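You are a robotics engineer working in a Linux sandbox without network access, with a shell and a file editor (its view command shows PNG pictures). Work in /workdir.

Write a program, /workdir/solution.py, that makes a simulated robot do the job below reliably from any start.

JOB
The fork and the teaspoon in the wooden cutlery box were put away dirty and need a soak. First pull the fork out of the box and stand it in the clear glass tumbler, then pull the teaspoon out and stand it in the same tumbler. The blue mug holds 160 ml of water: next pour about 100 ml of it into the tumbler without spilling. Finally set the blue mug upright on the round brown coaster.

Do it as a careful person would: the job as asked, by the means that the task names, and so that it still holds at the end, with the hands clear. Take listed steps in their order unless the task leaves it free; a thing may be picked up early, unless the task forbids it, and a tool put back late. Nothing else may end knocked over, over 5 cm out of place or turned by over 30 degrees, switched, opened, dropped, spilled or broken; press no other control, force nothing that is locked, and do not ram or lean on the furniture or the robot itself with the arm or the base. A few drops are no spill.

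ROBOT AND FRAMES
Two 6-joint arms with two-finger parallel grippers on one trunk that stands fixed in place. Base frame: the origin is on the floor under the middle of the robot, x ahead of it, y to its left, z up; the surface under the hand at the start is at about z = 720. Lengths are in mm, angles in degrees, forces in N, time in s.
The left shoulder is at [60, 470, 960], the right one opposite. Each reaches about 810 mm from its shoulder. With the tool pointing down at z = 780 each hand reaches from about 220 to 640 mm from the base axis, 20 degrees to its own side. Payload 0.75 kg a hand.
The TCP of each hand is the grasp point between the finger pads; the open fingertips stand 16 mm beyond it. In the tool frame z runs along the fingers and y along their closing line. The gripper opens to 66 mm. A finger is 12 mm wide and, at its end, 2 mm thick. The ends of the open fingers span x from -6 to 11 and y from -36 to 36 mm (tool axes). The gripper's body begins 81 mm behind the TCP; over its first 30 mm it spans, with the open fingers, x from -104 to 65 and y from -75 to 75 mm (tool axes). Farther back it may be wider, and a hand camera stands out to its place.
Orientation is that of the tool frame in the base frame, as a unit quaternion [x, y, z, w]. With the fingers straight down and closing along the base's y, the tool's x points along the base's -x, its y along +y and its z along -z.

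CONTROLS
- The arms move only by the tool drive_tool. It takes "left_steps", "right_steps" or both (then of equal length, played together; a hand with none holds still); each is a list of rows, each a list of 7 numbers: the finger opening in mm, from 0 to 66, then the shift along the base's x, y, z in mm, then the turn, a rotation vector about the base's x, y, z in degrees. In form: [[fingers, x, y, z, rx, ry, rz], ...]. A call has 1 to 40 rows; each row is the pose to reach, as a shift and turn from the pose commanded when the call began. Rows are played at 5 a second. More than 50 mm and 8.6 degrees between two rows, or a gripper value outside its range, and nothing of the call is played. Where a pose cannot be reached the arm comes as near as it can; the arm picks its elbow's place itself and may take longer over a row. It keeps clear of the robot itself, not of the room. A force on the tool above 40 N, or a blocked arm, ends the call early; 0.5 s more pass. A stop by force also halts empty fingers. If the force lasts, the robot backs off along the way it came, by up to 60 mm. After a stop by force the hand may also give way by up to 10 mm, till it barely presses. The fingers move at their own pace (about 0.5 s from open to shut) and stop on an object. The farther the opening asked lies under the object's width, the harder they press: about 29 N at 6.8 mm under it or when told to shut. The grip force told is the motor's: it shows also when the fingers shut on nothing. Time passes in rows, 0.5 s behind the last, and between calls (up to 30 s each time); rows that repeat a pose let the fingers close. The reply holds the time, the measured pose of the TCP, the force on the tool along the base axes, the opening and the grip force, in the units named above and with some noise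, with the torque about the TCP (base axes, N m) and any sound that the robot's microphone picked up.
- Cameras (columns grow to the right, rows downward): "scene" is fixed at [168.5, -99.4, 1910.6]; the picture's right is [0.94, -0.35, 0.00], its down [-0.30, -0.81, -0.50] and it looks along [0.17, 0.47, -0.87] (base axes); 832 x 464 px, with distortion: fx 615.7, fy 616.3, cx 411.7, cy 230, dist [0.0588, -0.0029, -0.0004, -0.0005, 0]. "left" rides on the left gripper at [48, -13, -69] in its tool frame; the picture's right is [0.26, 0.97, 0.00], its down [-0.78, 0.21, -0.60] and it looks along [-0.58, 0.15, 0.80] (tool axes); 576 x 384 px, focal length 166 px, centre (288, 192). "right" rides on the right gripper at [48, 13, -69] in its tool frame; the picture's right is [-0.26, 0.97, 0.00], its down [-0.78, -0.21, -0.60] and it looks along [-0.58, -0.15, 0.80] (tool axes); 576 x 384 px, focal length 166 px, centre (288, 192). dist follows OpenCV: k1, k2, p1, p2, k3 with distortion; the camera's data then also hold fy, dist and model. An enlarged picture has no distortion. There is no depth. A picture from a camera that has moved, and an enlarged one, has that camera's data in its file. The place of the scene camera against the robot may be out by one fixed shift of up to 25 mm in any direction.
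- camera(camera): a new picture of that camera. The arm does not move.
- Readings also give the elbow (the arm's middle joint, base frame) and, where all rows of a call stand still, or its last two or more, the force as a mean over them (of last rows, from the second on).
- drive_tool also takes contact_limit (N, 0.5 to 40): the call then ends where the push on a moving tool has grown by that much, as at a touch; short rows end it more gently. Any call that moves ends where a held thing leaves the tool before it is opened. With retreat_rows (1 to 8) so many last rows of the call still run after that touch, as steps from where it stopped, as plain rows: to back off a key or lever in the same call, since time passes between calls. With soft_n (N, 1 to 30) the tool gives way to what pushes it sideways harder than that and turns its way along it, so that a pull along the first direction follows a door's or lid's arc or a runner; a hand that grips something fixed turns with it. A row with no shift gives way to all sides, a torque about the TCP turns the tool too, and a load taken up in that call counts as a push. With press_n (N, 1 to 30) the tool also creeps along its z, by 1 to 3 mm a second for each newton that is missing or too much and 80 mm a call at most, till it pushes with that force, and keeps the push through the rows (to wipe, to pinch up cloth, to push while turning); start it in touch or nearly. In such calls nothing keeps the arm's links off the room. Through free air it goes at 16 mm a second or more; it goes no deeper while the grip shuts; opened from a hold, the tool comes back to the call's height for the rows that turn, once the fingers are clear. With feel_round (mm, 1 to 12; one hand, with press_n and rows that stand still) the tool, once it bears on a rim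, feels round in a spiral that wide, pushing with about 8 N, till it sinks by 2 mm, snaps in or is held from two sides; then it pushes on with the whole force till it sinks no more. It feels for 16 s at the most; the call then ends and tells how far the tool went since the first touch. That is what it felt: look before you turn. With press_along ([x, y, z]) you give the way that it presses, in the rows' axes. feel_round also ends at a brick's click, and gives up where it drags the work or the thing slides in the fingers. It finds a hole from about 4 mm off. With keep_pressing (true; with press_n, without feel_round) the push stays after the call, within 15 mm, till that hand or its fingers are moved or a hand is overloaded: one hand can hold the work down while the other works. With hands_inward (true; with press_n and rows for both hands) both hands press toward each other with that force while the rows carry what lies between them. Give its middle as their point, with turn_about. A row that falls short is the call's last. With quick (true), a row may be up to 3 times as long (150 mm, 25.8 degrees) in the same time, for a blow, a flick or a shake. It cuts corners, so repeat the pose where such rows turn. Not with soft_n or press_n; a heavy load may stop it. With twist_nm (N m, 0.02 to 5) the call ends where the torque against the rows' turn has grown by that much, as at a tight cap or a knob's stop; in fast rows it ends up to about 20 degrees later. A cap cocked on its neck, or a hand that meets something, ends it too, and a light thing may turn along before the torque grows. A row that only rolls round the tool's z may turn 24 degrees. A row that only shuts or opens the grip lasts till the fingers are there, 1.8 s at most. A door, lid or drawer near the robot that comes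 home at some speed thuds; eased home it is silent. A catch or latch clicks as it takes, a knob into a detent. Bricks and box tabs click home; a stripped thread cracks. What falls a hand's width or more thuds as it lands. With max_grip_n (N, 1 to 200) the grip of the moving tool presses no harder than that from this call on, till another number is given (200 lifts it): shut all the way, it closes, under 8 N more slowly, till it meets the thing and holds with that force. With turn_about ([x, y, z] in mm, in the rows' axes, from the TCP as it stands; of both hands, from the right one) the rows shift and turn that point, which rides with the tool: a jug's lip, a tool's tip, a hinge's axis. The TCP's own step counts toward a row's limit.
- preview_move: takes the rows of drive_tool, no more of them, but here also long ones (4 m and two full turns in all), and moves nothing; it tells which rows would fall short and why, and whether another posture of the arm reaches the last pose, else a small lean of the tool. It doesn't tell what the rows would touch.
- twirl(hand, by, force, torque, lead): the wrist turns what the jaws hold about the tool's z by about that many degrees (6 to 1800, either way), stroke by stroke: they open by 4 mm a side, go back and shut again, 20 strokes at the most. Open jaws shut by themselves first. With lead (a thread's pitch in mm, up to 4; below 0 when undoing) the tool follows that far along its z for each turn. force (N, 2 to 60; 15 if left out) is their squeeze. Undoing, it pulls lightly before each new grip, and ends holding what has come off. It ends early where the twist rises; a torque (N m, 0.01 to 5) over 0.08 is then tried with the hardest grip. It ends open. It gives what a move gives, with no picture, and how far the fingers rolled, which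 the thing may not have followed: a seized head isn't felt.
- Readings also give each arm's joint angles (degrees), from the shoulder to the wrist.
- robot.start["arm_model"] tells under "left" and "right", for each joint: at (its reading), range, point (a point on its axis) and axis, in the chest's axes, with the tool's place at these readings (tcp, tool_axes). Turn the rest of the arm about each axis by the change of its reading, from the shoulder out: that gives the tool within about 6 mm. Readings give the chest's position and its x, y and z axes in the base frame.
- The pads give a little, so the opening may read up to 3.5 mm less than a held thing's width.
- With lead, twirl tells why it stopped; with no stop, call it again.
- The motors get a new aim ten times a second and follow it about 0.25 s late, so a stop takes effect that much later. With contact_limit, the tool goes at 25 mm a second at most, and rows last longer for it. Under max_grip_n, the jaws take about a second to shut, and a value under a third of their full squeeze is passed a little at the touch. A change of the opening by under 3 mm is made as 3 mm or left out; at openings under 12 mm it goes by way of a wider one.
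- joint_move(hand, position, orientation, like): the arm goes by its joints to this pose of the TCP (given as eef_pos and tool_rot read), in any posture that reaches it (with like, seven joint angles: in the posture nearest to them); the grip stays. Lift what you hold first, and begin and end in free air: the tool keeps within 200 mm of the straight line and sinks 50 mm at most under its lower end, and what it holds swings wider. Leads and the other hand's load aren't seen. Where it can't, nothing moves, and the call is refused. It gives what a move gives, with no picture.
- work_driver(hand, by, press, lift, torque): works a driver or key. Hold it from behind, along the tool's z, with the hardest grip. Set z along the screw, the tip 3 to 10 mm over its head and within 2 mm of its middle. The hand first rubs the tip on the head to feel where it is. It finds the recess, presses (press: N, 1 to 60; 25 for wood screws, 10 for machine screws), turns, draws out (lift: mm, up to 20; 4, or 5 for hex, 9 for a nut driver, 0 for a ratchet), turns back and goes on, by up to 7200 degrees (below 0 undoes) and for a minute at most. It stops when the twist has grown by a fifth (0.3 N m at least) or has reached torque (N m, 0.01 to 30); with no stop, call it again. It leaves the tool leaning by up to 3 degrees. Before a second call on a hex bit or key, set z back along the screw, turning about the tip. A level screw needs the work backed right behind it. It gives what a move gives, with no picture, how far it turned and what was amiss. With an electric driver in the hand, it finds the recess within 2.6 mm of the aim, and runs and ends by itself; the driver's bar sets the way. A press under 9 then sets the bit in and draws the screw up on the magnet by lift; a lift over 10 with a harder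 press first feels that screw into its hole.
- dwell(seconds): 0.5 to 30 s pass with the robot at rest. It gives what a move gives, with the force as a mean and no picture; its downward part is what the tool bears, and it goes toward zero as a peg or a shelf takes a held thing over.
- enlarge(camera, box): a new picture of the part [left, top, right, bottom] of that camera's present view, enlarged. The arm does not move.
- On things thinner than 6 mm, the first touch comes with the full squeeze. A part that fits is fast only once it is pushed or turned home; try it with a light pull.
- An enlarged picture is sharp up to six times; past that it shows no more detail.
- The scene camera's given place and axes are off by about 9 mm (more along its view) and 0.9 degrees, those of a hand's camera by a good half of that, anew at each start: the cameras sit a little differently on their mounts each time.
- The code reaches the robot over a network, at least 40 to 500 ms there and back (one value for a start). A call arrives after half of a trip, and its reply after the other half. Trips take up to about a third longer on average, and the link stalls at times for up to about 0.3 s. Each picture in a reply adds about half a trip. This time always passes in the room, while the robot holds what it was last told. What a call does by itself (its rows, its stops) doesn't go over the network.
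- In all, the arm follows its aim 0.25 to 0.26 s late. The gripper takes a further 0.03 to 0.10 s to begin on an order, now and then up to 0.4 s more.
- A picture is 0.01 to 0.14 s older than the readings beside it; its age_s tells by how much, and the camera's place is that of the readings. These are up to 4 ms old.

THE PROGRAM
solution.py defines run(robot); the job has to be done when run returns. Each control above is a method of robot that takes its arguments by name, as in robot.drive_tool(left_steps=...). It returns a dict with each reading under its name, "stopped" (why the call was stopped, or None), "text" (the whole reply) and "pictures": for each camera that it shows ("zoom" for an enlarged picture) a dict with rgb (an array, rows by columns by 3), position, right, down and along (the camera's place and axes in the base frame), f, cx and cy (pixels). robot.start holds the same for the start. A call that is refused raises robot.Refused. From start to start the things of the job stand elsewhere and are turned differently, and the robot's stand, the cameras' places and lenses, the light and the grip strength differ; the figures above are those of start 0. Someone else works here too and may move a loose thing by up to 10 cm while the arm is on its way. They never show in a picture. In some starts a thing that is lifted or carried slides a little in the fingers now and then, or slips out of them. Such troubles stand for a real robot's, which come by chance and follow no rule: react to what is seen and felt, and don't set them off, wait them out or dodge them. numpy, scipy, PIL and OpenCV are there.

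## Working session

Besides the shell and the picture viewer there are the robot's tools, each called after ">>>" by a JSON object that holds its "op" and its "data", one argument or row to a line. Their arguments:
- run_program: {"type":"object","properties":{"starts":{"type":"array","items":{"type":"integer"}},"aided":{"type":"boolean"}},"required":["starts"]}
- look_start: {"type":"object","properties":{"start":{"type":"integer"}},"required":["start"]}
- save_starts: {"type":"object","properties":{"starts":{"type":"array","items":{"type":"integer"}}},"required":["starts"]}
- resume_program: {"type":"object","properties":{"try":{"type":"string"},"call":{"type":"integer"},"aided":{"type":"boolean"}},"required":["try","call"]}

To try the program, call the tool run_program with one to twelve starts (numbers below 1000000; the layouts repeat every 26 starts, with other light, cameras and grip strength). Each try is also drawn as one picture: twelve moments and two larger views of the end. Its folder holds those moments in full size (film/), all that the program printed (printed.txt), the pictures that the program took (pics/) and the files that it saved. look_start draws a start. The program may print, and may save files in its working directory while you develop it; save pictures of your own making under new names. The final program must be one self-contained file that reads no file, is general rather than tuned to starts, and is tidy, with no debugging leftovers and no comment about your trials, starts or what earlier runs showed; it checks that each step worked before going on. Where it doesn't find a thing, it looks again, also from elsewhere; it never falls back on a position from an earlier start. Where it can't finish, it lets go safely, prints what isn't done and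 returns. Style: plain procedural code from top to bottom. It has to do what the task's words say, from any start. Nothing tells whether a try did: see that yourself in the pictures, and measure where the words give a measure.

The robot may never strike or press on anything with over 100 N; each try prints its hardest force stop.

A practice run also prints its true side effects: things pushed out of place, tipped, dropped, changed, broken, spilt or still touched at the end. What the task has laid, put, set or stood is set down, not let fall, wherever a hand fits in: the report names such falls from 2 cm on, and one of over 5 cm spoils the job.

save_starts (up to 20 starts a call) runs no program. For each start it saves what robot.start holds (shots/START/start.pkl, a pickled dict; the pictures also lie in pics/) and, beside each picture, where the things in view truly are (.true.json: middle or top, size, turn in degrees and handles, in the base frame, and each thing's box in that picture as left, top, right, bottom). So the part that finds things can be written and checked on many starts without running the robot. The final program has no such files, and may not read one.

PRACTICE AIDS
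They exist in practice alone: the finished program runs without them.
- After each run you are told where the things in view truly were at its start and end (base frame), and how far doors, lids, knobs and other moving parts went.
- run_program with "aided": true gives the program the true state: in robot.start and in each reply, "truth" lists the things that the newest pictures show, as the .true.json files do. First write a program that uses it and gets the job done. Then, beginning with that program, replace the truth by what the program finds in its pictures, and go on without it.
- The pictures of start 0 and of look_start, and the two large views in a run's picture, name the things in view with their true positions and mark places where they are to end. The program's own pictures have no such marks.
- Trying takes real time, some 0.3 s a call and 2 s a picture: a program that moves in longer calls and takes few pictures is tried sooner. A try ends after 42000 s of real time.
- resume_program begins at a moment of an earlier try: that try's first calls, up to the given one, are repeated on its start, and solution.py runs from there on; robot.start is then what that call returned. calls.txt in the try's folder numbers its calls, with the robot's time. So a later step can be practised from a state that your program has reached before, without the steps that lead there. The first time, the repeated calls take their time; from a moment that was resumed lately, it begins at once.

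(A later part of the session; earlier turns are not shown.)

```bash
cd /workdir && cat src/a_*.py src/b_*.py
```

```text
import cv2
import numpy as np
from scipy.spatial.transform import Rotation

X, Y, Z = np.eye(3)
TABLE = 720.0
SIDE = {"left": 1, "right": -1}

# Arm: link lengths, the bend of the upper arm, and the joint ranges that plans may use.
# The elbow stays bent, since in a straight arm the joints' friction reads as a large force.
UPPER, FORE, HAND, BEND = 305.9, 300.0, 199.7, 11.31
LOWEST = np.array([-170, -95, 50, -168, 14, -168])
HIGHEST = np.array([170, 66, 165, 168, 120, 168])
LADEN = np.array([0, 0, 13, 0, 0, 0])
TOOL_AXES = np.array([[0.0, 0, 1], [0, 1, 0], [-1, 0, 0]])
# Degrees that each joint gives for each millimetre that the hand, the elbow and the filled mug reach out.
HAND_SAG = np.array([0, 0.00225, 0.00143, 0, 0, 0])
ELBOW_SAG = np.array([0, 0.0018, -0.00143, 0, 0, 0])
MUG_SAG = np.array([0, 0.001, 0.0022, 0.015, 0.015, 0.015])
# Degrees by which friction holds each joint back, and how much that grows with its sag.
LAG = np.array([0.16, 0.53, 0.46, 0.25, 0.25, 0.18])
LAG_GROWTH = np.array([0, 0.48, 0, 0, 0, 0])
# Usual size of the arm's errors: six joint offsets, the stand's height, the hand camera's turn and shift.
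ERROR_SIZES = np.array([0.05, 0.6, 0.6, 1.5, 2.2, 2.0, 5.0, 0.5, 0.5, 0.5, 6.0, 5.0, 7.0])
OPEN = 66

# The state of the arm in use, and that of an arm which waits.
rig, resting = {}, {}


class Trouble(Exception):
    """A step of the job did not work."""


# ---------------------------------------------------------------- geometry

def turn(vectors):
    """Rotation matrices of rotation vectors in degrees."""
    vectors = np.asarray(vectors, float)
    matrices = Rotation.from_rotvec(np.radians(vectors.reshape(-1, 3))).as_matrix()
    return matrices.reshape(vectors.shape[:-1] + (3, 3))


def turn_vector(matrices):
    vectors = Rotation.from_matrix(matrices.reshape(-1, 3, 3)).as_rotvec()
    return np.degrees(vectors).reshape(matrices.shape[:-1])


def spin(axis, degrees):
    return turn(np.multiply.outer(degrees, axis))


def back(R):
    return np.swapaxes(R, -1, -2)


def rotated(R, v):
    return (R @ np.asarray(v, float)[..., None])[..., 0]


def size(v):
    return np.linalg.norm(v, axis=-1)


def unit(v):
    return v / size(v)[..., None]


def wrapped(degrees):
    return (degrees + 180) % 360 - 180


def bearing(v):
    return np.degrees(np.arctan2(v[..., 1], v[..., 0]))


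def pose(p, R=np.eye(3)):
    """4 x 4 poses from positions and rotations."""
    p = np.asarray(p, float)
    T = np.zeros(np.broadcast_shapes(p.shape[:-1], R.shape[:-2]) + (4, 4))
    T[..., :3, :3], T[..., :3, 3], T[..., 3, 3] = R, p, 1
    return T


def spin_poses(degrees):
    return pose([0, 0, 0], spin(Z, degrees))


def place(T):
    return T[..., :3, 3]


def axes(T):
    return T[..., :3, :3]


def undo(T):
    return pose(-rotated(back(axes(T)), place(T)), back(axes(T)))


def shifted(T, by):
    return pose(place(T) + by, axes(T))


def apart(a, b):
    """The level distance between two poses."""
    return size((place(a) - place(b))[..., :2])


def placed(T, points):
    """The points (any shape) of a thing, for each of the poses T."""
    flat = points.reshape(-1, 3) @ back(axes(T)) + place(T)[..., None, :]
    return flat.reshape(T.shape[:-2] + points.shape)


def between(a, b, count):
    """Poses on the straight way from a to b, both included, along a new last-but-two axis."""
    s = np.linspace(0, 1, count)[:, None]
    sweep = turn(turn_vector(axes(b) @ back(axes(a)))[..., None, :] * s)
    return pose(place(a)[..., None, :] * (1 - s) + place(b)[..., None, :] * s, sweep @ axes(a)[..., None, :, :])


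# ---------------------------------------------------------------- the arm

def shoulder(hand=None):
    return np.array([60.0, 470.0 * SIDE[hand or rig["hand"]], 960.0])


def forward(q):
    """Tool pose and elbow place for the six joint angles."""
    yaw = spin(Z, q[..., 0])
    elbow = shoulder() + (yaw @ spin(Y, q[..., 1] + BEND))[..., 2] * UPPER
    forearm = yaw @ spin(Y, q[..., 1] + q[..., 2] - 90)
    R = forearm @ spin(X, q[..., 3]) @ spin(Y, q[..., 4]) @ spin(X, q[..., 5]) @ TOOL_AXES
    return pose(elbow + forearm[..., 0] * FORE + R[..., 2] * HAND, R), elbow


def inverse(T):
    """Joint angles for tool poses, elbow up. Out of reach, the elbow comes out straight."""
    wrist = place(T) - axes(T)[..., 2] * HAND - shoulder()
    reach = np.clip(size(wrist), 50, UPPER + FORE - 0.01)
    rise = np.degrees(np.arccos((UPPER**2 + reach**2 - FORE**2) / (2 * UPPER * reach)))
    fold = np.degrees(np.arccos((UPPER**2 + FORE**2 - reach**2) / (2 * UPPER * FORE)))
    q1 = bearing(wrist)
    q2 = np.degrees(np.arctan2(size(wrist[..., :2]), wrist[..., 2])) - rise - BEND
    q3 = 180 - fold + BEND
    M = back(spin(Z, q1) @ spin(Y, q2 + q3 - 90)) @ axes(T) @ TOOL_AXES.T
    rest = np.degrees([np.arctan2(M[..., 1, 0], -M[..., 2, 0]), np.arccos(np.clip(M[..., 0, 0], -1, 1)),
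                       np.arctan2(M[..., 0, 1], M[..., 0, 2])])
    return np.stack([q1, q2, q3, *rest], -1)


def reading(name):
    return rig["readings"][rig["hand"] + "_" + name]


def read_pose():
    return pose(reading("eef_pos"), Rotation.from_quat(reading("tool_rot")).as_matrix())


def true_pose(q, errors):
    """Where the tool really is at the read joint angles q, given the arm's errors."""
    return shifted(forward(q + errors[..., :6])[0], errors[..., 6:7] * Z)


def joints_for(T):
    """The joint readings at which the tool really stands at T."""
    return inverse(shifted(T, -rig["errors"][6] * Z)) - rig["errors"][:6]


def joints():
    return inverse(read_pose())


def tool():
    return true_pose(joints(), rig["errors"])


def drive(rows, **options):
    reply = rig["robot"].drive_tool(**{rig["hand"] + "_steps": np.array(rows, float).tolist()}, **options)
    rig["readings"] = reply
    return reply["stopped"] or ("out of reach" if "out of reach" in reply["text"] else None)


def levers(q):
    """How many millimetres the held thing's middle sinks for each radian of each joint."""
    nudged = forward(q[..., None, :] + np.vstack([np.zeros(6), np.degrees(0.001) * np.eye(6)]))[0]
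    heights = placed(nudged, rig["middle"])[..., 2]
    return (heights[..., :1] - heights[..., 1:]) / 0.001


def strain(q, weight):
    """How far each joint sags under the arm and a share of the filled mug's weight, and how far it lags."""
    T, elbow = forward(q)
    outward = spin(Z, q[..., 0])[..., 0]
    hand, elbow = (((point - shoulder()) * outward).sum(-1, keepdims=True) for point in (placed(T, -130 * Z), elbow))
    sag = hand * HAND_SAG + elbow * ELBOW_SAG + weight[..., None] * levers(q) * MUG_SAG
    return sag, LAG + LAG_GROWTH * np.abs(sag)


def perform(steps, weights):
    """Play joint angles, five a second from the present ones on, leading each joint by its lag and sag.

    Returns why the move was stopped, or None.
    """
    sags, lags = strain(steps, weights)
    leads = [rig["lead"]]
    for change, lag in zip(np.diff(steps, axis=0), lags[1:]):
        leads.append(np.clip(leads[-1] + np.clip(8 * change, -0.8, 0.8), -lag, lag))
    aims = forward(steps + leads - sags)[0]
    for first in range(0, len(aims) - 1, 40):
        start, ends = aims[first], aims[first + 1:first + 41]
        stopped = drive(np.c_[np.full(len(ends), rig["opening"]), place(ends) - place(start),
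                              turn_vector(axes(ends) @ axes(start).T)])
        if stopped:
            rig.update(lead=np.minimum(*strain(joints(), weights[first])), weight=weights[first])
            return stopped
    rig.update(lead=np.clip(leads[-1] + 0.5 * (steps[-1] - joints()), -lags[-1], lags[-1]), weight=weights[-1])
    return None


def follow(path, speed=130.0, spin_rate=28.0, weight=None):
    """Go along a path of joint angles with a gentle start and end, changing to a new share of the mug's weight."""
    path = np.vstack([joints(), path])
    gain = 0 if weight is None else weight - rig["weight"]
    T = forward(path)[0]
    swing = np.maximum(size(turn_vector(axes(T[1:]) @ back(axes(T[:-1])))), np.abs(np.diff(path[:, 2])) * 1.3)
    clock = np.r_[0, np.cumsum(np.maximum(size(np.diff(place(T), axis=0)) / speed, swing / spin_rate))]
    count = int(np.ceil(5 * (clock[-1] + abs(gain)) + 1e-6))
    pace = np.convolve(np.ones(count), np.ones(min(count, 4)))
    s = np.r_[0, np.cumsum(pace), pace.sum()] / pace.sum()
    return perform(np.stack([np.interp(s * clock[-1], clock, column) for column in path.T], 1), rig["weight"] + s * gain)


def take_hand(hand):
    rig.update(hand=hand, opening=OPEN, lead=np.zeros(6), balance=np.ones(3), calibrated=False,
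               errors=np.zeros(len(ERROR_SIZES)), doubt=np.diag(np.r_[np.ones(6), ERROR_SIZES]**2),
               held=None, hold=None, weight=0.0, middle=np.zeros(3))


def facing(heading, pitch=0.0, roll=0.0):
    """Tool axes: pitched up from straight down toward the heading, then rolled about the fingers."""
    return spin(Z, heading) @ spin(Y, 90 - np.asarray(pitch)) @ TOOL_AXES @ spin(Z, roll)


def park():
    """Rise clear of the table, then swing the arm out to its own side."""
    here = tool()
    raised = joints_for(between(here, shifted(here, max(0, 1060 - here[2, 3]) * Z), 8))
    follow(np.vstack([raised, np.linspace(raised[-1], [0, -25, 100, 0, 100, 0], 12)]), 170)


# ---------------------------------------------------------------- pictures

def camera_pose(pic):
    return pose(pic["position"], np.array([pic["right"], pic["down"], pic["along"]]).T)


def filed(pic):
    """A picture with the arm's joints, and the camera's colour balance and nominal pose in the tool frame."""
    return dict(pic, joints=joints(), balance=rig["balance"], lens=undo(read_pose()) @ camera_pose(pic))


def eye(pic, errors, in_hand=False):
    """The real pose of the camera that took a picture, in the base frame or the tool frame."""
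    lens = pose(place(pic["lens"]) + errors[..., 10:13], turn(errors[..., 7:10]) @ axes(pic["lens"]))
    return lens if in_hand else true_pose(pic["joints"], errors) @ lens


def pixels(pic, points):
    """Pixel coordinates of points given in the camera's frame."""
    scale = np.float32(pic["f"]) / np.maximum(points[..., 2:], 1)
    return points[..., :2] * scale + np.float32([pic["cx"] - 0.5, pic["cy"] - 0.5])


def project(pic, points, in_hand=False):
    return pixels(pic, placed(undo(eye(pic, rig["errors"], in_hand)), np.asarray(points, float)))


def sample(image, at):
    flat = at.reshape(-1, 2).astype(np.float32)
    grid = np.vstack([flat, np.zeros((-len(flat) % 2048, 2), np.float32)]).reshape(-1, 2048, 2)
    values = cv2.remap(image, grid, None, cv2.INTER_LINEAR).reshape((-1,) + image.shape[2:])
    return values[:len(flat)].reshape(at.shape[:-1] + image.shape[2:])


def rest(seconds=0.5):
    rig["readings"] = rig["robot"].dwell(seconds=seconds)


def wide_view():
    rest()
    return filed(rig["robot"].camera(camera=rig["hand"])["pictures"][rig["hand"]])


def close_view(points):
    """An enlarged picture from the hand's camera that takes in these points."""
    rest()
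    extent = np.array([2 * rig["cx"], 2 * rig["cy"]]).round()
    at = project(dict(rig, joints=joints()), points).reshape(-1, 2)
    half = extent * np.clip((np.ptp(at, axis=0) / extent).max() / 2, 1 / 12, 0.45)
    middle = np.clip((at.min(0) + at.max(0)) / 2, half, extent - half)
    box = np.r_[middle - half, middle + half].round().astype(int).tolist()
    return filed(rig["robot"].enlarge(camera=rig["hand"], box=box)["pictures"]["zoom"])


def tones(pic):
    """Log brightness, warmth (red over blue) and redness (red over green) of a picture."""
    if "tones" not in pic:
        smooth = cv2.GaussianBlur(pic["rgb"] * np.float32(pic["balance"]), (0, 0), 1.0)
        r, g, b = np.log(smooth + 15).transpose(2, 0, 1)
        pic["tones"] = np.dstack([(r + g + b) / 3, r - b, r - g])
    return pic["tones"]


def edges(pic, blur):
    """Thin edges as vectors of about unit strength, spread over blur pixels.

    They are double-angle vectors, or in a picture marked "blue" vectors that point to the bluer side.
    """
    if "edges" not in pic:
        image = -tones(pic)[..., 1] if "blue" in pic else tones(pic) * np.float32([1, 0.8, 0.8])
        slope = cv2.Sobel(image, -1, 1, 0, scale=1 / 8) + 1j * cv2.Sobel(image, -1, 0, 1, scale=1 / 8)
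        vector = slope if "blue" in pic else (slope**2).sum(2)
        steep = (np.abs(vector) if "blue" in pic else np.sqrt(np.abs(vector))).astype(np.float32)
        angle = np.angle(vector) / (1 if "blue" in pic else 2)
        at = np.dstack(np.meshgrid(np.arange(image.shape[1]), np.arange(image.shape[0])))
        step = np.dstack([np.cos(angle), np.sin(angle)])
        crest = (steep >= sample(steep, at + step)) & (steep >= sample(steep, at - step))
        vector *= crest * steep**2 / (steep**2 + (0.025 if "blue" in pic else 0.012)**2) / (np.abs(vector) + 1e-12)
        pic["edges"] = {0: np.dstack([vector.real, vector.imag]).astype(np.float32)}
    if blur not in pic["edges"]:
        pic["edges"][blur] = cv2.GaussianBlur(pic["edges"][0], (0, 0), blur) * (2.5 * blur)
    return pic["edges"][blur]


def marked_blue(pic):
    return {**{key: value for key, value in pic.items() if key != "edges"}, "blue": True}


# ---------------------------------------------------------------- fitting outlines to edges

def dashes(corners, step=3.0):
    """A line through the corners as short pieces: an array of pairs of points."""
    pieces = []
    for a, b in zip(np.array(corners[:-1], float), np.array(corners[1:], float)):
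        points = np.linspace(a, b, 1 + max(1, round(size(b - a) / step)))
        pieces.append(np.stack([points[:-1], points[1:]], 1))
    return np.concatenate(pieces)


def ring(radius, height, first=0.0, last=360.0, count=41):
    angles = np.radians(np.linspace(first, last, count))
    points = np.c_[radius * np.cos(angles), radius * np.sin(angles), np.full(count, height)]
    return np.stack([points[:-1], points[1:]], 1)


def flanks(viewer, low, high):
    """The two side outlines of a round body between two (radius, height) levels, and its near foot."""
    toward, half = bearing(viewer), np.degrees(np.arccos(min(high[0] / size(viewer[:2]), 1)))
    if half < 55:
        return np.zeros((0, 2, 3))
    lines = [dashes([spin(Z, toward + side * half) @ [r, 0, z] for r, z in (low, high)], 6) for side in (1, -1)]
    return np.concatenate(lines + [ring(low[0] - 1, low[1] - 5, toward - 0.7 * half, toward + 0.7 * half, 14)])


def strokes(pic, seen_from, outline):
    """Middles and normals in the picture of an outline's pieces, for poses in the camera's frame."""
    ends = pixels(pic, placed(seen_from.astype(np.float32), outline.astype(np.float32)))
    along = ends[..., 1, :] - ends[..., 0, :]
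    along /= np.hypot(along[..., :1], along[..., 1:]) + 1e-6
    return (ends[..., 0, :] + ends[..., 1, :]) / 2, along[..., ::-1] * np.float32([-1, 1])


def agreement(pic, at, normal, blur):
    edge, nx, ny = sample(edges(pic, blur), at), normal[..., 0], normal[..., 1]
    if "blue" not in pic:
        nx, ny = nx * nx - ny * ny, 2 * nx * ny
    return np.minimum(edge[..., 0] * nx + edge[..., 1] * ny, 1)


def fit(pics, outline_from, guess, spread, in_hand=False, tries=6000, blur=4.0, learn_above=None, pivot=np.eye(4)):
    """Fit a thing's outline to the edges of pictures. Returns its pose and a score from 0 to 1.

    spread holds the doubt about the guess: three shifts and three turns, at a pivot in the thing's own frame.
    With learn_above, the arm's errors are fitted along, and kept when the score exceeds it.
    With no spread, the doubt is what the last such fit left, of the thing and the errors together.
    """
    doubt = rig["doubt"] * (1 if learn_above else 1e-8)
    if spread is None:
        doubt[:2, :2] += 2.5**2 * np.eye(2)
    else:
        doubt[:6], doubt[:, :6] = 0, 0
        doubt[:6, :6] = np.diag(spread)**2
    scale = np.linalg.cholesky(doubt)
    outlines = [outline_from(place(undo(guess) @ eye(pic, rig["errors"], in_hand))) for pic in pics]

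    def unpack(x):
        change = x @ scale.T
        moved = pivot @ pose(change[..., :3], turn(change[..., 3:6])) @ undo(pivot)
        return guess @ moved, rig["errors"] + change[..., 6:]

    def drawn(x):
        T, errors = unpack(x)
        return [(pic, *strokes(pic, undo(eye(pic, errors, in_hand)) @ T, o)) for pic, o in zip(pics, outlines)]

    def slopes(x):
        views = drawn(np.vstack([x, x + 0.02 * np.eye(len(x))]))
        return [(pic, at[0], n[0], ((at[1:] - at[0]) * n[0]).sum(-1).T / 0.02) for pic, at, n in views]

    def scores(xs, soft):
        return np.concatenate([np.mean([agreement(*view, soft).mean(-1) for view in drawn(part)], 0)
                               for part in np.array_split(xs, 1 + len(xs) // 2000)])

    def ranked(xs, soft):
        return xs[np.argsort(0.004 * (xs**2).sum(1) - scores(xs, soft))]

    def polished(x):
        for reach in (4, 3, 2, 1.5, 1.5, 1.2):
            offsets = np.linspace(-2 * reach, 2 * reach, 25)
            A, b = [np.eye(len(x))], [-x]
            for pic, at, n, slope in slopes(x):
                pull = np.maximum(agreement(pic, at[:, None] + n[:, None] * offsets[:, None], n[:, None], 0.8), 0)
                pull = pull**2 * np.exp(-0.5 * (offsets / reach)**2)
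                near = pull * (np.abs(offsets - offsets[pull.argmax(1), None]) <= 1.5)
                weight = np.sqrt(pull.max(1)) / reach
                A.append(slope * weight[:, None])
                b.append((near * offsets).sum(1) / (near.sum(1) + 1e-9) * weight)
            A = np.vstack(A)
            left = np.linalg.inv(A.T @ A)
            x = x + left @ A.T @ np.concatenate(b)
        return x, left

    slope = np.vstack([view[3] for view in slopes(np.zeros(len(scale)))])
    _, gains, ways = np.linalg.svd(slope / np.sqrt(len(slope)), full_matrices=False)
    chance = np.random.default_rng(0)
    xs = chance.normal(size=(tries, 6)) @ ways[:6]
    for soft in (blur, 0.75 * blur, 0.5 * blur):
        xs = ranked(xs, soft)[:tries // 60]
        nudges = chance.normal(size=(12 * len(xs), 6)) / np.hypot(2 * gains[:6] / soft, 2)
        xs = np.vstack([xs, np.repeat(xs, 12, 0) + nudges @ ways[:6]])
    results = [polished(x) for x in ranked(xs, 0.5 * blur)[:160:20]]
    x, left = max(results, key=lambda result: scores(result[0][None], 1.0)[0] - 0.004 * result[0] @ result[0])
    score = scores(x[None], 1.0)[0]
    T, errors = unpack(x)
    if learn_above and score > learn_above:
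        rig.update(errors=errors, doubt=scale @ left @ scale.T)
    return T, score


def box_outline(viewer):
    rim = np.array([(-50, -42), (50, -42), (50, 42), (-50, 42), (-50, -42)], float)
    parts = [dashes(np.c_[rim, np.full(5, 95)], 6)]
    for a, b in ((-45, -2.5), (2.5, 45)):
        parts.append(dashes([(a, -37, 95), (b, -37, 95), (b, 37, 95), (a, 37, 95), (a, -37, 95)], 6))
    for a, b in zip(rim[:-1], rim[1:]):
        if (viewer[:2] - (a + b) / 2) @ (a + b) > 0:
            parts.append(dashes([(*a, 95), (*a, 0), (*b, 0), (*b, 95)], 7))
    return np.concatenate(parts)


def finger_outline(viewer):
    parts = []
    for side in (1, -1):
        a, b = np.array([8.5, side * 35, 16.5]), np.array([-0.6, side * 33, 15.9])
        parts += [dashes([a, a + 28 * np.array([0.226, side * 0.376, -1])], 1.5),
                  dashes([b, b + 50 * np.array([-0.343, side * 0.091, -1])], 2),
                  dashes([a - [0, side * 1.9, 0], b], 0.8)]
    return np.concatenate(parts)
```

```bash
cd /workdir && cat src/c_*.py
```

```text
# ---------------------------------------------------------------- shapes of the things

# Cutlery as it leans toward +y, from its foot to its top: y, z and half width, measured from where it is gripped.
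PROFILES = {
    "fork": np.array([(-114.8, -137, 5), (-92.8, -105, 5.3), (-75.8, -86, 4.8), (-59.8, -67, 3.8), (-48.8, -51, 2.8),
                      (-42.8, -45, 4.3), (-33.8, -38, 8.8), (-23.8, -33, 12), (-15.8, -29, 12.3), (-8.8, -23, 11.2),
                      (-3.8, -15, 10.3), (-0.2, -1, 10), (2.6, 17, 10)]),
    "teaspoon": np.array([(-76, -108, 3), (-68, -101, 12), (-59, -89, 14), (-52, -73, 9), (-47, -59, 2.2),
                          (-30, -39, 2.5), (-18, -23, 3.8), (-9, -12, 4.2), (-1, -1.5, 4.6), (5, 10, 4.8)]),
}
# Slope of each piece where it is gripped, and how much less it is where fingers that lie along it end.
SLOPES = {"fork": (78.0, 6.0), "teaspoon": (57.0, 0.0)}
IN_BOX = {"fork": (-24, 80.4, 143), "teaspoon": (24, 47, 111)}
GRIP_ROLL = {"fork": 10.0, "teaspoon": 30.0}
STAND_ROLLS = {"fork": [0, 30, 150, 180, -150, -30], "teaspoon": [0, 35, 70, 135, 180, -135, -70, -35]}
CUTLERY_OPENING = 42
HEADINGS = np.arange(0, 360, 10.0)

MUG_HEIGHT, MUG_BORE, MUG_FLOOR = 95.0, 34.6, 6.5
TUMBLER_HEIGHT, TUMBLER_FLOOR, COASTER_HEIGHT = 92.0, 11.0, 6.0
# The mug's tilts where it arrives high over the tumbler and where it waits to pour, and its lip's place past the axis.
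HIGH_TILT, READY_TILT, LIP_AHEAD = 30.0, 44.0, -4.0

# Radius and height of each thing's top.
TOPS = {"box": (52, 95), "tumbler": (38.5, 91), "mug": (37.5, 94), "coaster": (50, 4),
        "kettle": (57, 217), "jar": (33, 164)}
# Room taken by each thing: middle x and y, half length and width, rounding radius, bottom, top.
BULK = {
    "box": [(0, 0, 50, 42, 0, 0, 95)],
    "wall": [(165, 0, 100, 1500, 0, 0, 900)],
    "tumbler": [(0, 0, 0, 0, 40, 0, 92)],
    "mug": [(0, 0, 0, 0, 39, 0, 95), (58, 0, 12, 0, 7, 10, 88)],
    "coaster": [(0, 0, 0, 0, 50, 0, 6)],
    "kettle": [(0, 0, 0, 0, 92, 0, 130), (0, 0, 0, 0, 80, 0, 222), (0, 0, 0, 0, 30, 0, 242)],
    "jar": [(0, 0, 0, 0, 42, 0, 168)],
    "arms": [(60, 470, 0, 0, 105, 0, 300), (60, -470, 0, 0, 105, 0, 300)],
    "uncharted": [(0, 0, 2000, 2000, 0, 0, 225)],
    "far end": [(0, 1105, 2000, 1000, 0, 0, 225)],
    "table": [(0, 0, 2000, 2000, 0, -100, 0)],
    "stand": [(-125, 0, 300, 600, 10, 0, 121)],
}

# The poses of the things, the vessel that each piece of cutlery is in, the poses through which each thing was
# last lifted, and the millilitres of water.
world, inside, lifted, water = {}, {}, {}, {}


def spine(name, count=14):
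    """Points along a piece of cutlery, with its half width."""
    profile = PROFILES[name]
    run = np.r_[0, np.cumsum(size(np.diff(profile[:, :2], axis=0)))]
    y, z, half = (np.interp(np.linspace(0, run[-1], count), run, column) for column in profile.T)
    return np.c_[np.zeros(count), y, z, half]


def balls_of(name):
    """Balls (x, y, z, radius) that fill a thing which is carried."""
    if name in PROFILES:
        return spine(name)
    wall = [np.c_[ring(28, z, count=10)[:, 0], np.full(9, 12.0)] for z in (11, 47, 84)]
    return np.vstack(wall + [(58, 0, 24, 11), (67, 0, 50, 12), (58, 0, 76, 11)])


def finger_balls(opening):
    return np.array([(x, side * (opening / 2 + y), z, r) for side in (1, -1) for x, y, z, r in
                     ((4, 2, 11, 6), (4, 5, 0, 8), (4, 9, -14, 12), (4, 16, -30, 17), (4, 23, -52, 25))], float)


def hand_balls(opening):
    rail = [(0, y, -96, 24) for y in (-54, -18, 18, 54)]
    rest_of_it = [(50, -13 * SIDE[rig["hand"]], -85, 24), (-68, 0, -115, 40), (0, 0, -135, 42), (0, 0, -190, 45)]
    return np.vstack([finger_balls(opening), rail, rest_of_it])


def carried(T, balls):
    """Balls moved by poses; the poses' and the balls' leading axes broadcast."""
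    middles = balls[..., :3] @ back(axes(T)) + place(T)[..., None, :]
    return np.concatenate([middles, np.broadcast_to(balls[..., 3:], middles.shape[:-1] + (1,))], -1)


def gap(balls, ignoring=()):
    """The least distance from each set of balls to the known things; -1000 where one that can't yield is touched.

    The distance to the robot's stand counts threefold, since the arm adds a margin of its own there.
    """
    balls = balls.astype(np.float32)
    firm, loose = np.full((2,) + balls.shape[:-1], 100, np.float32)
    for name, T in world.items():
        if name in ignoring:
            continue
        if name in PROFILES:
            for ball in carried(T, spine(name)).astype(np.float32):
                loose = np.minimum(loose, size(balls[..., :3] - ball[:3]) - ball[3])
            continue
        x, y, z = np.moveaxis(placed(undo(T).astype(np.float32), balls[..., :3]), -1, 0)
        for mx, my, half_x, half_y, radius, bottom, top in BULK[name]:
            beside = np.hypot(np.maximum(np.abs(x - mx) - half_x, 0), np.maximum(np.abs(y - my) - half_y, 0)) - radius
            over = np.maximum(z - top, bottom - z)
            away = np.where((beside > 0) & (over > 0), np.hypot(beside, over), np.maximum(beside, over))
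            firm = np.minimum(firm, (away - balls[..., 3]) * (3 if name == "stand" else 1))
    return np.where(firm > 0, np.minimum(firm, loose - balls[..., 3]), -1000).min(-1)


def arm_balls(T, opening):
    elbow = forward(inverse(T))[1][..., None, :]
    wrist = (place(T) - axes(T)[..., 2] * HAND)[..., None, :]
    forearm = wrist + (elbow - wrist) * np.array([[0.17], [0.34], [0.51]])
    forearm = np.concatenate([forearm, np.full(forearm.shape[:-1] + (1,), 38.0)], -1)
    return np.concatenate([carried(T, hand_balls(opening)), forearm], -2)


def rate(paths, opening, load=None, arm_ignores=(), load_ignores=(), enough=35.0, laden=False):
    """How good each path of tool poses is: its clearance plus a bonus for staying off the joints' ends.

    Below zero, a path is out of reach or touches something. load holds the carried balls in the tool frame.
    """
    q = joints_for(paths)
    room = np.minimum(q - LOWEST - laden * LADEN, HIGHEST - q).min((-1, -2))
    ok = (room > 0) & (np.abs(np.diff(q, axis=-2)).max((-1, -2), initial=0) < 45)
    clear = np.full(ok.shape, -1000.0)
    clear[ok] = gap(arm_balls(paths[ok], opening), arm_ignores).min(-1)
    if load is not None:
        loads = np.broadcast_to(load, ok.shape + load.shape[-2:])[ok][:, None]
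        clear[ok] = np.minimum(clear[ok], gap(carried(paths[ok], loads), load_ignores).min(-1))
    merit = np.minimum(clear, enough) + np.minimum(room, 15) * np.minimum(clear / 10, 1)
    return np.where(clear > 0, merit, np.maximum(3 * clear, -1000))


def unhidden(points, balls):
    """Which points, given in the tool frame, lie in the hand camera's picture and behind none of the balls."""
    lens = eye(rig, rig["errors"], True)
    rays, middles = points - place(lens), balls[:, :3] - place(lens)
    x, y, z = np.moveaxis(rays @ axes(lens), -1, 0)
    along = unit(rays) @ middles.T
    nearest = np.clip(along, 0, size(rays)[..., None])
    missed = (middles**2).sum(1) - 2 * nearest * along + nearest**2 > balls[:, 3]**2
    return (np.abs(x) < 1.6 * z) & (np.abs(y) < 1.1 * z) & missed.all(-1)


def load_balls():
    return carried(undo(rig["hold"]), balls_of(rig["held"])) if rig["held"] else None


def blinds():
    """The balls that hide a part of the hand camera's view."""
    return np.vstack([finger_balls(rig["opening"])] + ([load_balls()] if rig["held"] == "mug" else []))


def grid(*ranges):
    return [values.ravel() for values in np.meshgrid(*ranges, indexing="ij")]


def tilt_of(T):
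    return np.degrees(np.arccos(np.clip(T[..., 2, 2], -1, 1)))


def levelled(T, most):
    """The same poses with their z turned up to within so many degrees of upright."""
    lean = np.cross(axes(T)[..., 2], Z)
    angle = np.maximum(tilt_of(T) - most, 0)
    return pose(place(T), turn(lean * (angle / (size(lean) + 1e-12))[..., None]) @ axes(T))


# ---------------------------------------------------------------- plans

def cutlery_grasps(name):
    """Ways to take a piece from where it is: merits, the tool in the piece's frame, and paths in and out.

    Holds in which the hand's camera sees the piece count for more.
    """
    piece = world[name]
    steep, roll, flip, slant = grid(np.arange(0, 81, 8), np.linspace(-1, 1, 7) * GRIP_ROLL[name], [0, 180], [1, -1])
    frame = spin(X, SLOPES[name][0] - SLOPES[name][1] * np.sin(np.radians(steep))**2 - 90)
    flat = pose([0, 0, 0], frame @ spin(Y, 180 - slant * (90 - steep)) @ spin(Z, flip)) @ pose([-4, 0, -3])
    grasps = piece @ pose([0, 0, 0], turn(frame[..., 2] * roll[:, None])) @ flat
    foot = pose(placed(piece, spine(name)[0, :3]))
    free = pose(place(foot) + axes(piece) @ [0, 14, 118], spin(axes(world["box"])[:, 1], -18))
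    way_in = between(grasps @ pose([0, 0, -60]), grasps, 4)
    way_out = between(foot, free, 6) @ undo(foot) @ grasps[:, None]
    paths = np.concatenate([way_in, way_out[:, 1:]], 1)
    seen = unhidden(placed(undo(flat), spine(name)[:, :3]), finger_balls(3)).mean(-1)
    merit = rate(paths, CUTLERY_OPENING, arm_ignores=[name], enough=12) * (1 + 4 * np.minimum(seen, 0.4))
    return merit + 20 * seen - 14 * np.abs(roll / GRIP_ROLL[name])**2, flat, paths


def leaning(name, toward, roll, lean, foot):
    """Poses of a piece that leans in the tumbler toward a bearing, its foot given along and across that bearing."""
    points = spine(name, 60)[:, :3]
    chord = points[np.argmax(size(points - points[0]) > 95)] - points[0]
    R = spin(Z, toward - 90) @ spin(X, -lean) @ spin(Z, roll) @ spin(X, np.degrees(np.arctan2(chord[1], chord[2])))
    return pose(place(world["tumbler"]) + rotated(spin(Z, toward), foot) - rotated(R, points[0]), R)


def stands(name):
    """Ways for a piece to go into the tumbler, as its poses from above the rim down to the floor, and their merits.

    A good way leaves the piece clear of the moves that are still to come, even if it slides some way round the rim.
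    """
    toward, roll = grid(np.arange(0, 360, 15), STAND_ROLLS[name])
    ways = between(leaning(name, toward, roll, 29, [3, 0, TUMBLER_HEIGHT + 32]),
                   leaning(name, toward, roll, 29, [-16, 0, TUMBLER_FLOOR + 3]), 5)
    resting = carried(leaning(name, toward, roll, 40, [-29, 0, TUMBLER_FLOOR + 2]), spine(name)[7::2])

    def spare(balls):
        balls = balls.reshape(-1, 4)
        room = (size(resting[:, :, None, :3] - balls[:, :3]) - balls[:, 3] - resting[:, :, None, 3]).min((1, 2))
        room = np.minimum(room, 30) + np.minimum(room, 12)
        return np.average([np.roll(room, astray * len(STAND_ROLLS[name])) for astray in range(-2, 3)], 0, [1, 2, 2, 2, 1])

    merit, plans = -7 * np.abs(np.sin(np.radians(roll))), mug_plans()
    if plans:
        merit += np.max([1.5 * spare(swept) + 0.5 * (worth - plans[0][0]) for worth, _, swept in plans], 0)
    if name == "fork" and inside.get("teaspoon") == "box":
        worth, _, paths = cutlery_grasps("teaspoon")
        merit += spare(arm_balls(paths[worth.argmax()], CUTLERY_OPENING))
    return ways, merit + 1.5 * np.minimum(gap(carried(ways, spine(name)), [name, "tumbler", "table"]).min(-1), 8)


def stand_merits(name, holds):
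    """Merits of each hold with each way into the tumbler, and the tool's paths."""
    ways, worth = stands(name)
    paths = ways[None] @ holds[:, None, None]
    away = paths[:, :, -1:] @ pose([0, 0, -60])
    return worth + 1.5 * rate(np.concatenate([paths, away], 2), 36, arm_ignores=[name], enough=20), paths


def plan_piece(name):
    """The path into and out of the grasp that best suits taking a piece and standing it, and its hold."""
    merit, holds, paths = cutlery_grasps(name)
    top = np.argsort(-merit)[:20]
    total = merit[top] + stand_merits(name, holds[top])[0].max(1)
    best = top[total.argmax()]
    if total.max() < -300:
        raise Trouble("the %s cannot be reached" % name)
    return paths[best], holds[best]


def best_of(merits, paths, job):
    if merits.max() < -300:
        raise Trouble("there is no room to " + job)
    note("plan", job, merits.max().round())
    return paths[0, merits.argmax()], merits.argmax()


def plan_stand():
    return best_of(*stand_merits(rig["held"], rig["hold"][None]), "stand the " + rig["held"])


def mug_holds():
    """Ways to pinch the mug's rim with its inside in the camera's view: the tool in the mug's frame, and a merit.

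    Slanting fingers reach farther but span more of the rim, so they go less deep and hold less well.
    """
    around, slant, side = grid(np.r_[-140:-39:10, 40:141:10], [0, 10, 20, 28, 36], [1, -1])
    pinch = pose(np.c_[35.3 - slant / 20, 0 * slant, MUG_HEIGHT - 20 + slant / 4], facing(-90 * side))
    holds = spin_poses(around) @ pinch @ pose(np.outer(0.16 * slant - 1, X), spin(Y, slant))
    handle_lever = np.abs(np.sin(np.radians(around)))
    return holds, 16 * (side == SIDE[rig["hand"]]) - 0.6 * slant * handle_lever - 0.09 * slant**2


def pour_poses(hold, heading, tilt):
    """The mug's poses with its lip, opposite the fingers, over the tumbler and pointing along the heading."""
    lip = bearing(-place(hold @ pose([4, 0, 0])))
    heading, tilt, lip = np.broadcast_arrays(heading, tilt, lip)
    R = spin(Z, heading) @ spin(Y, tilt) @ spin(Z, -lip)
    steep = np.radians(np.maximum(tilt, READY_TILT))
    height = np.maximum((11 + (LIP_AHEAD + 40) * np.cos(steep)) / np.sin(steep), 33) + 5 * np.maximum(READY_TILT - tilt, 0)
    spot = place(world["tumbler"]) + rotated(spin(Z, heading), LIP_AHEAD * X) + (TUMBLER_HEIGHT + height)[..., None] * Z
    return pose(spot - rotated(R, rotated(spin(Z, lip), [37, 0, MUG_HEIGHT])), R)


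def pour_merits(holds):
    tilts = np.array([HIGH_TILT, READY_TILT, 56, 68, 78])
    paths = pour_poses(holds[:, None, None], HEADINGS[:, None], tilts) @ holds[:, None, None]
    load = carried(undo(holds), balls_of("mug"))[:, None]
    return rate(paths, 4, load, ["mug"], ["mug", "tumbler"], laden=True), paths


def on_coaster():
    return place(world["coaster"]) + COASTER_HEIGHT * Z


def reach_to(T, hand):
    return apart(T, pose(shoulder(hand)))


def nearer_hand(name):
    return min(SIDE, key=lambda hand: reach_to(world[name], hand))


def free_spot(hands):
    """A place on the table with room around it, where these hands can lift the mug."""
    across = [place(undo(world["wall"]) @ world[name])[1] for name in TOPS if name in world]
    x, y = grid(np.arange(-365, -100, 10.0), np.arange(min(across), max(across), 10.0))
    spots = world["wall"] @ pose(np.c_[x, y, 0 * x])
    merit = np.minimum(gap(carried(spots, np.array([(0, 0, 0, 40.0)])), ["mug", "table"]), 80)
    for hand in hands:
        merit -= 0.6 * np.maximum(np.abs(reach_to(spots, hand) - 410) - 110, 0)
    return place(spots)[np.argmax(merit - 0.02 * apart(spots, world["tumbler"]))]


def setting_merits(holds, spot, laden=1.0):
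    mugs = pose(spot, spin(Z, HEADINGS))
    paths = between(shifted(mugs, 60 * Z), mugs, 3) @ holds[:, None, None]
    paths = np.concatenate([paths, paths[:, :, -1:] @ pose([0, 0, -50])], 2)
    load = carried(undo(holds), balls_of("mug"))[:, None]
    return np.minimum(rate(paths[:, :, :3], 4, load, ["mug"], ["mug", "coaster", "table"], laden=laden),
                      rate(paths[:, :, 2:], 30, arm_ignores=["mug"])) * (0.88 + 0.12 * mugs[:, 0, 0]), paths


def taking_paths(holds):
    grasps = world["mug"] @ holds
    return np.concatenate([between(grasps @ pose([0, 0, -55]), grasps, 3), shifted(grasps, 35 * Z)[..., None, :, :]], -3)


def mug_plans():
    """For each heading of the pour, best first: the merit, the best hold on the mug, and the balls that it sweeps."""
    holds, worth = mug_holds()
    taking = rate(taking_paths(holds), 44, arm_ignores=["mug"], laden=True)
    top = np.argsort(-worth - 2 * taking)[:56]
    holds, worth, taking = holds[top], worth[top], taking[top]
    (pouring, pours), (setting, sets) = pour_merits(holds), setting_merits(holds, on_coaster(), 0.6)
    parts = np.broadcast_arrays(taking[:, None], pouring, np.maximum(setting.max(1), 18)[:, None])
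    merit = np.sum(parts, 0) + np.min(parts, 0) + worth[:, None]
    plans = []
    for way, best in enumerate(merit.argmax(0)):
        if merit[best, way] > -300:
            down = sets[best, setting[best].argmax(), :4 * (setting[best].max() > 0)]
            swept = np.concatenate([taking_paths(holds[best]), pours[best, way], down])
            balls = np.concatenate([arm_balls(swept, 30), carried(swept @ undo(holds[best]), balls_of("mug"))], 1)
            plans.append((merit[best, way], holds[best], balls))
    return sorted(plans, key=lambda plan: -plan[0])


def plan_mug():
    plans = mug_plans()
    if not plans:
        raise Trouble("there is no way to take the mug and pour")
    return taking_paths(plans[0][1]), plans[0][1]


def plan_carry(spot):
    """A way to take the mug to a spot, pinching it on a side that doesn't face the uncharted things beyond it."""
    holds, worth = mug_holds()
    beyond = (place(world["mug"] @ holds) - place(world["mug"])) @ unit(place(world["mug"]) - spot)
    merit = rate(taking_paths(holds), 44, arm_ignores=["mug"], laden=True) + setting_merits(holds, spot)[0].max(1)
    return best_of(merit + worth - 2 * np.maximum(beyond - 8, 0), taking_paths(holds)[None], "carry the mug")


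def plan_pour():
    return best_of(*pour_merits(rig["hold"][None]), "pour")


def plan_setting(spot):
    return best_of(*setting_merits(rig["hold"][None], spot, 0.4), "set the mug down")
```

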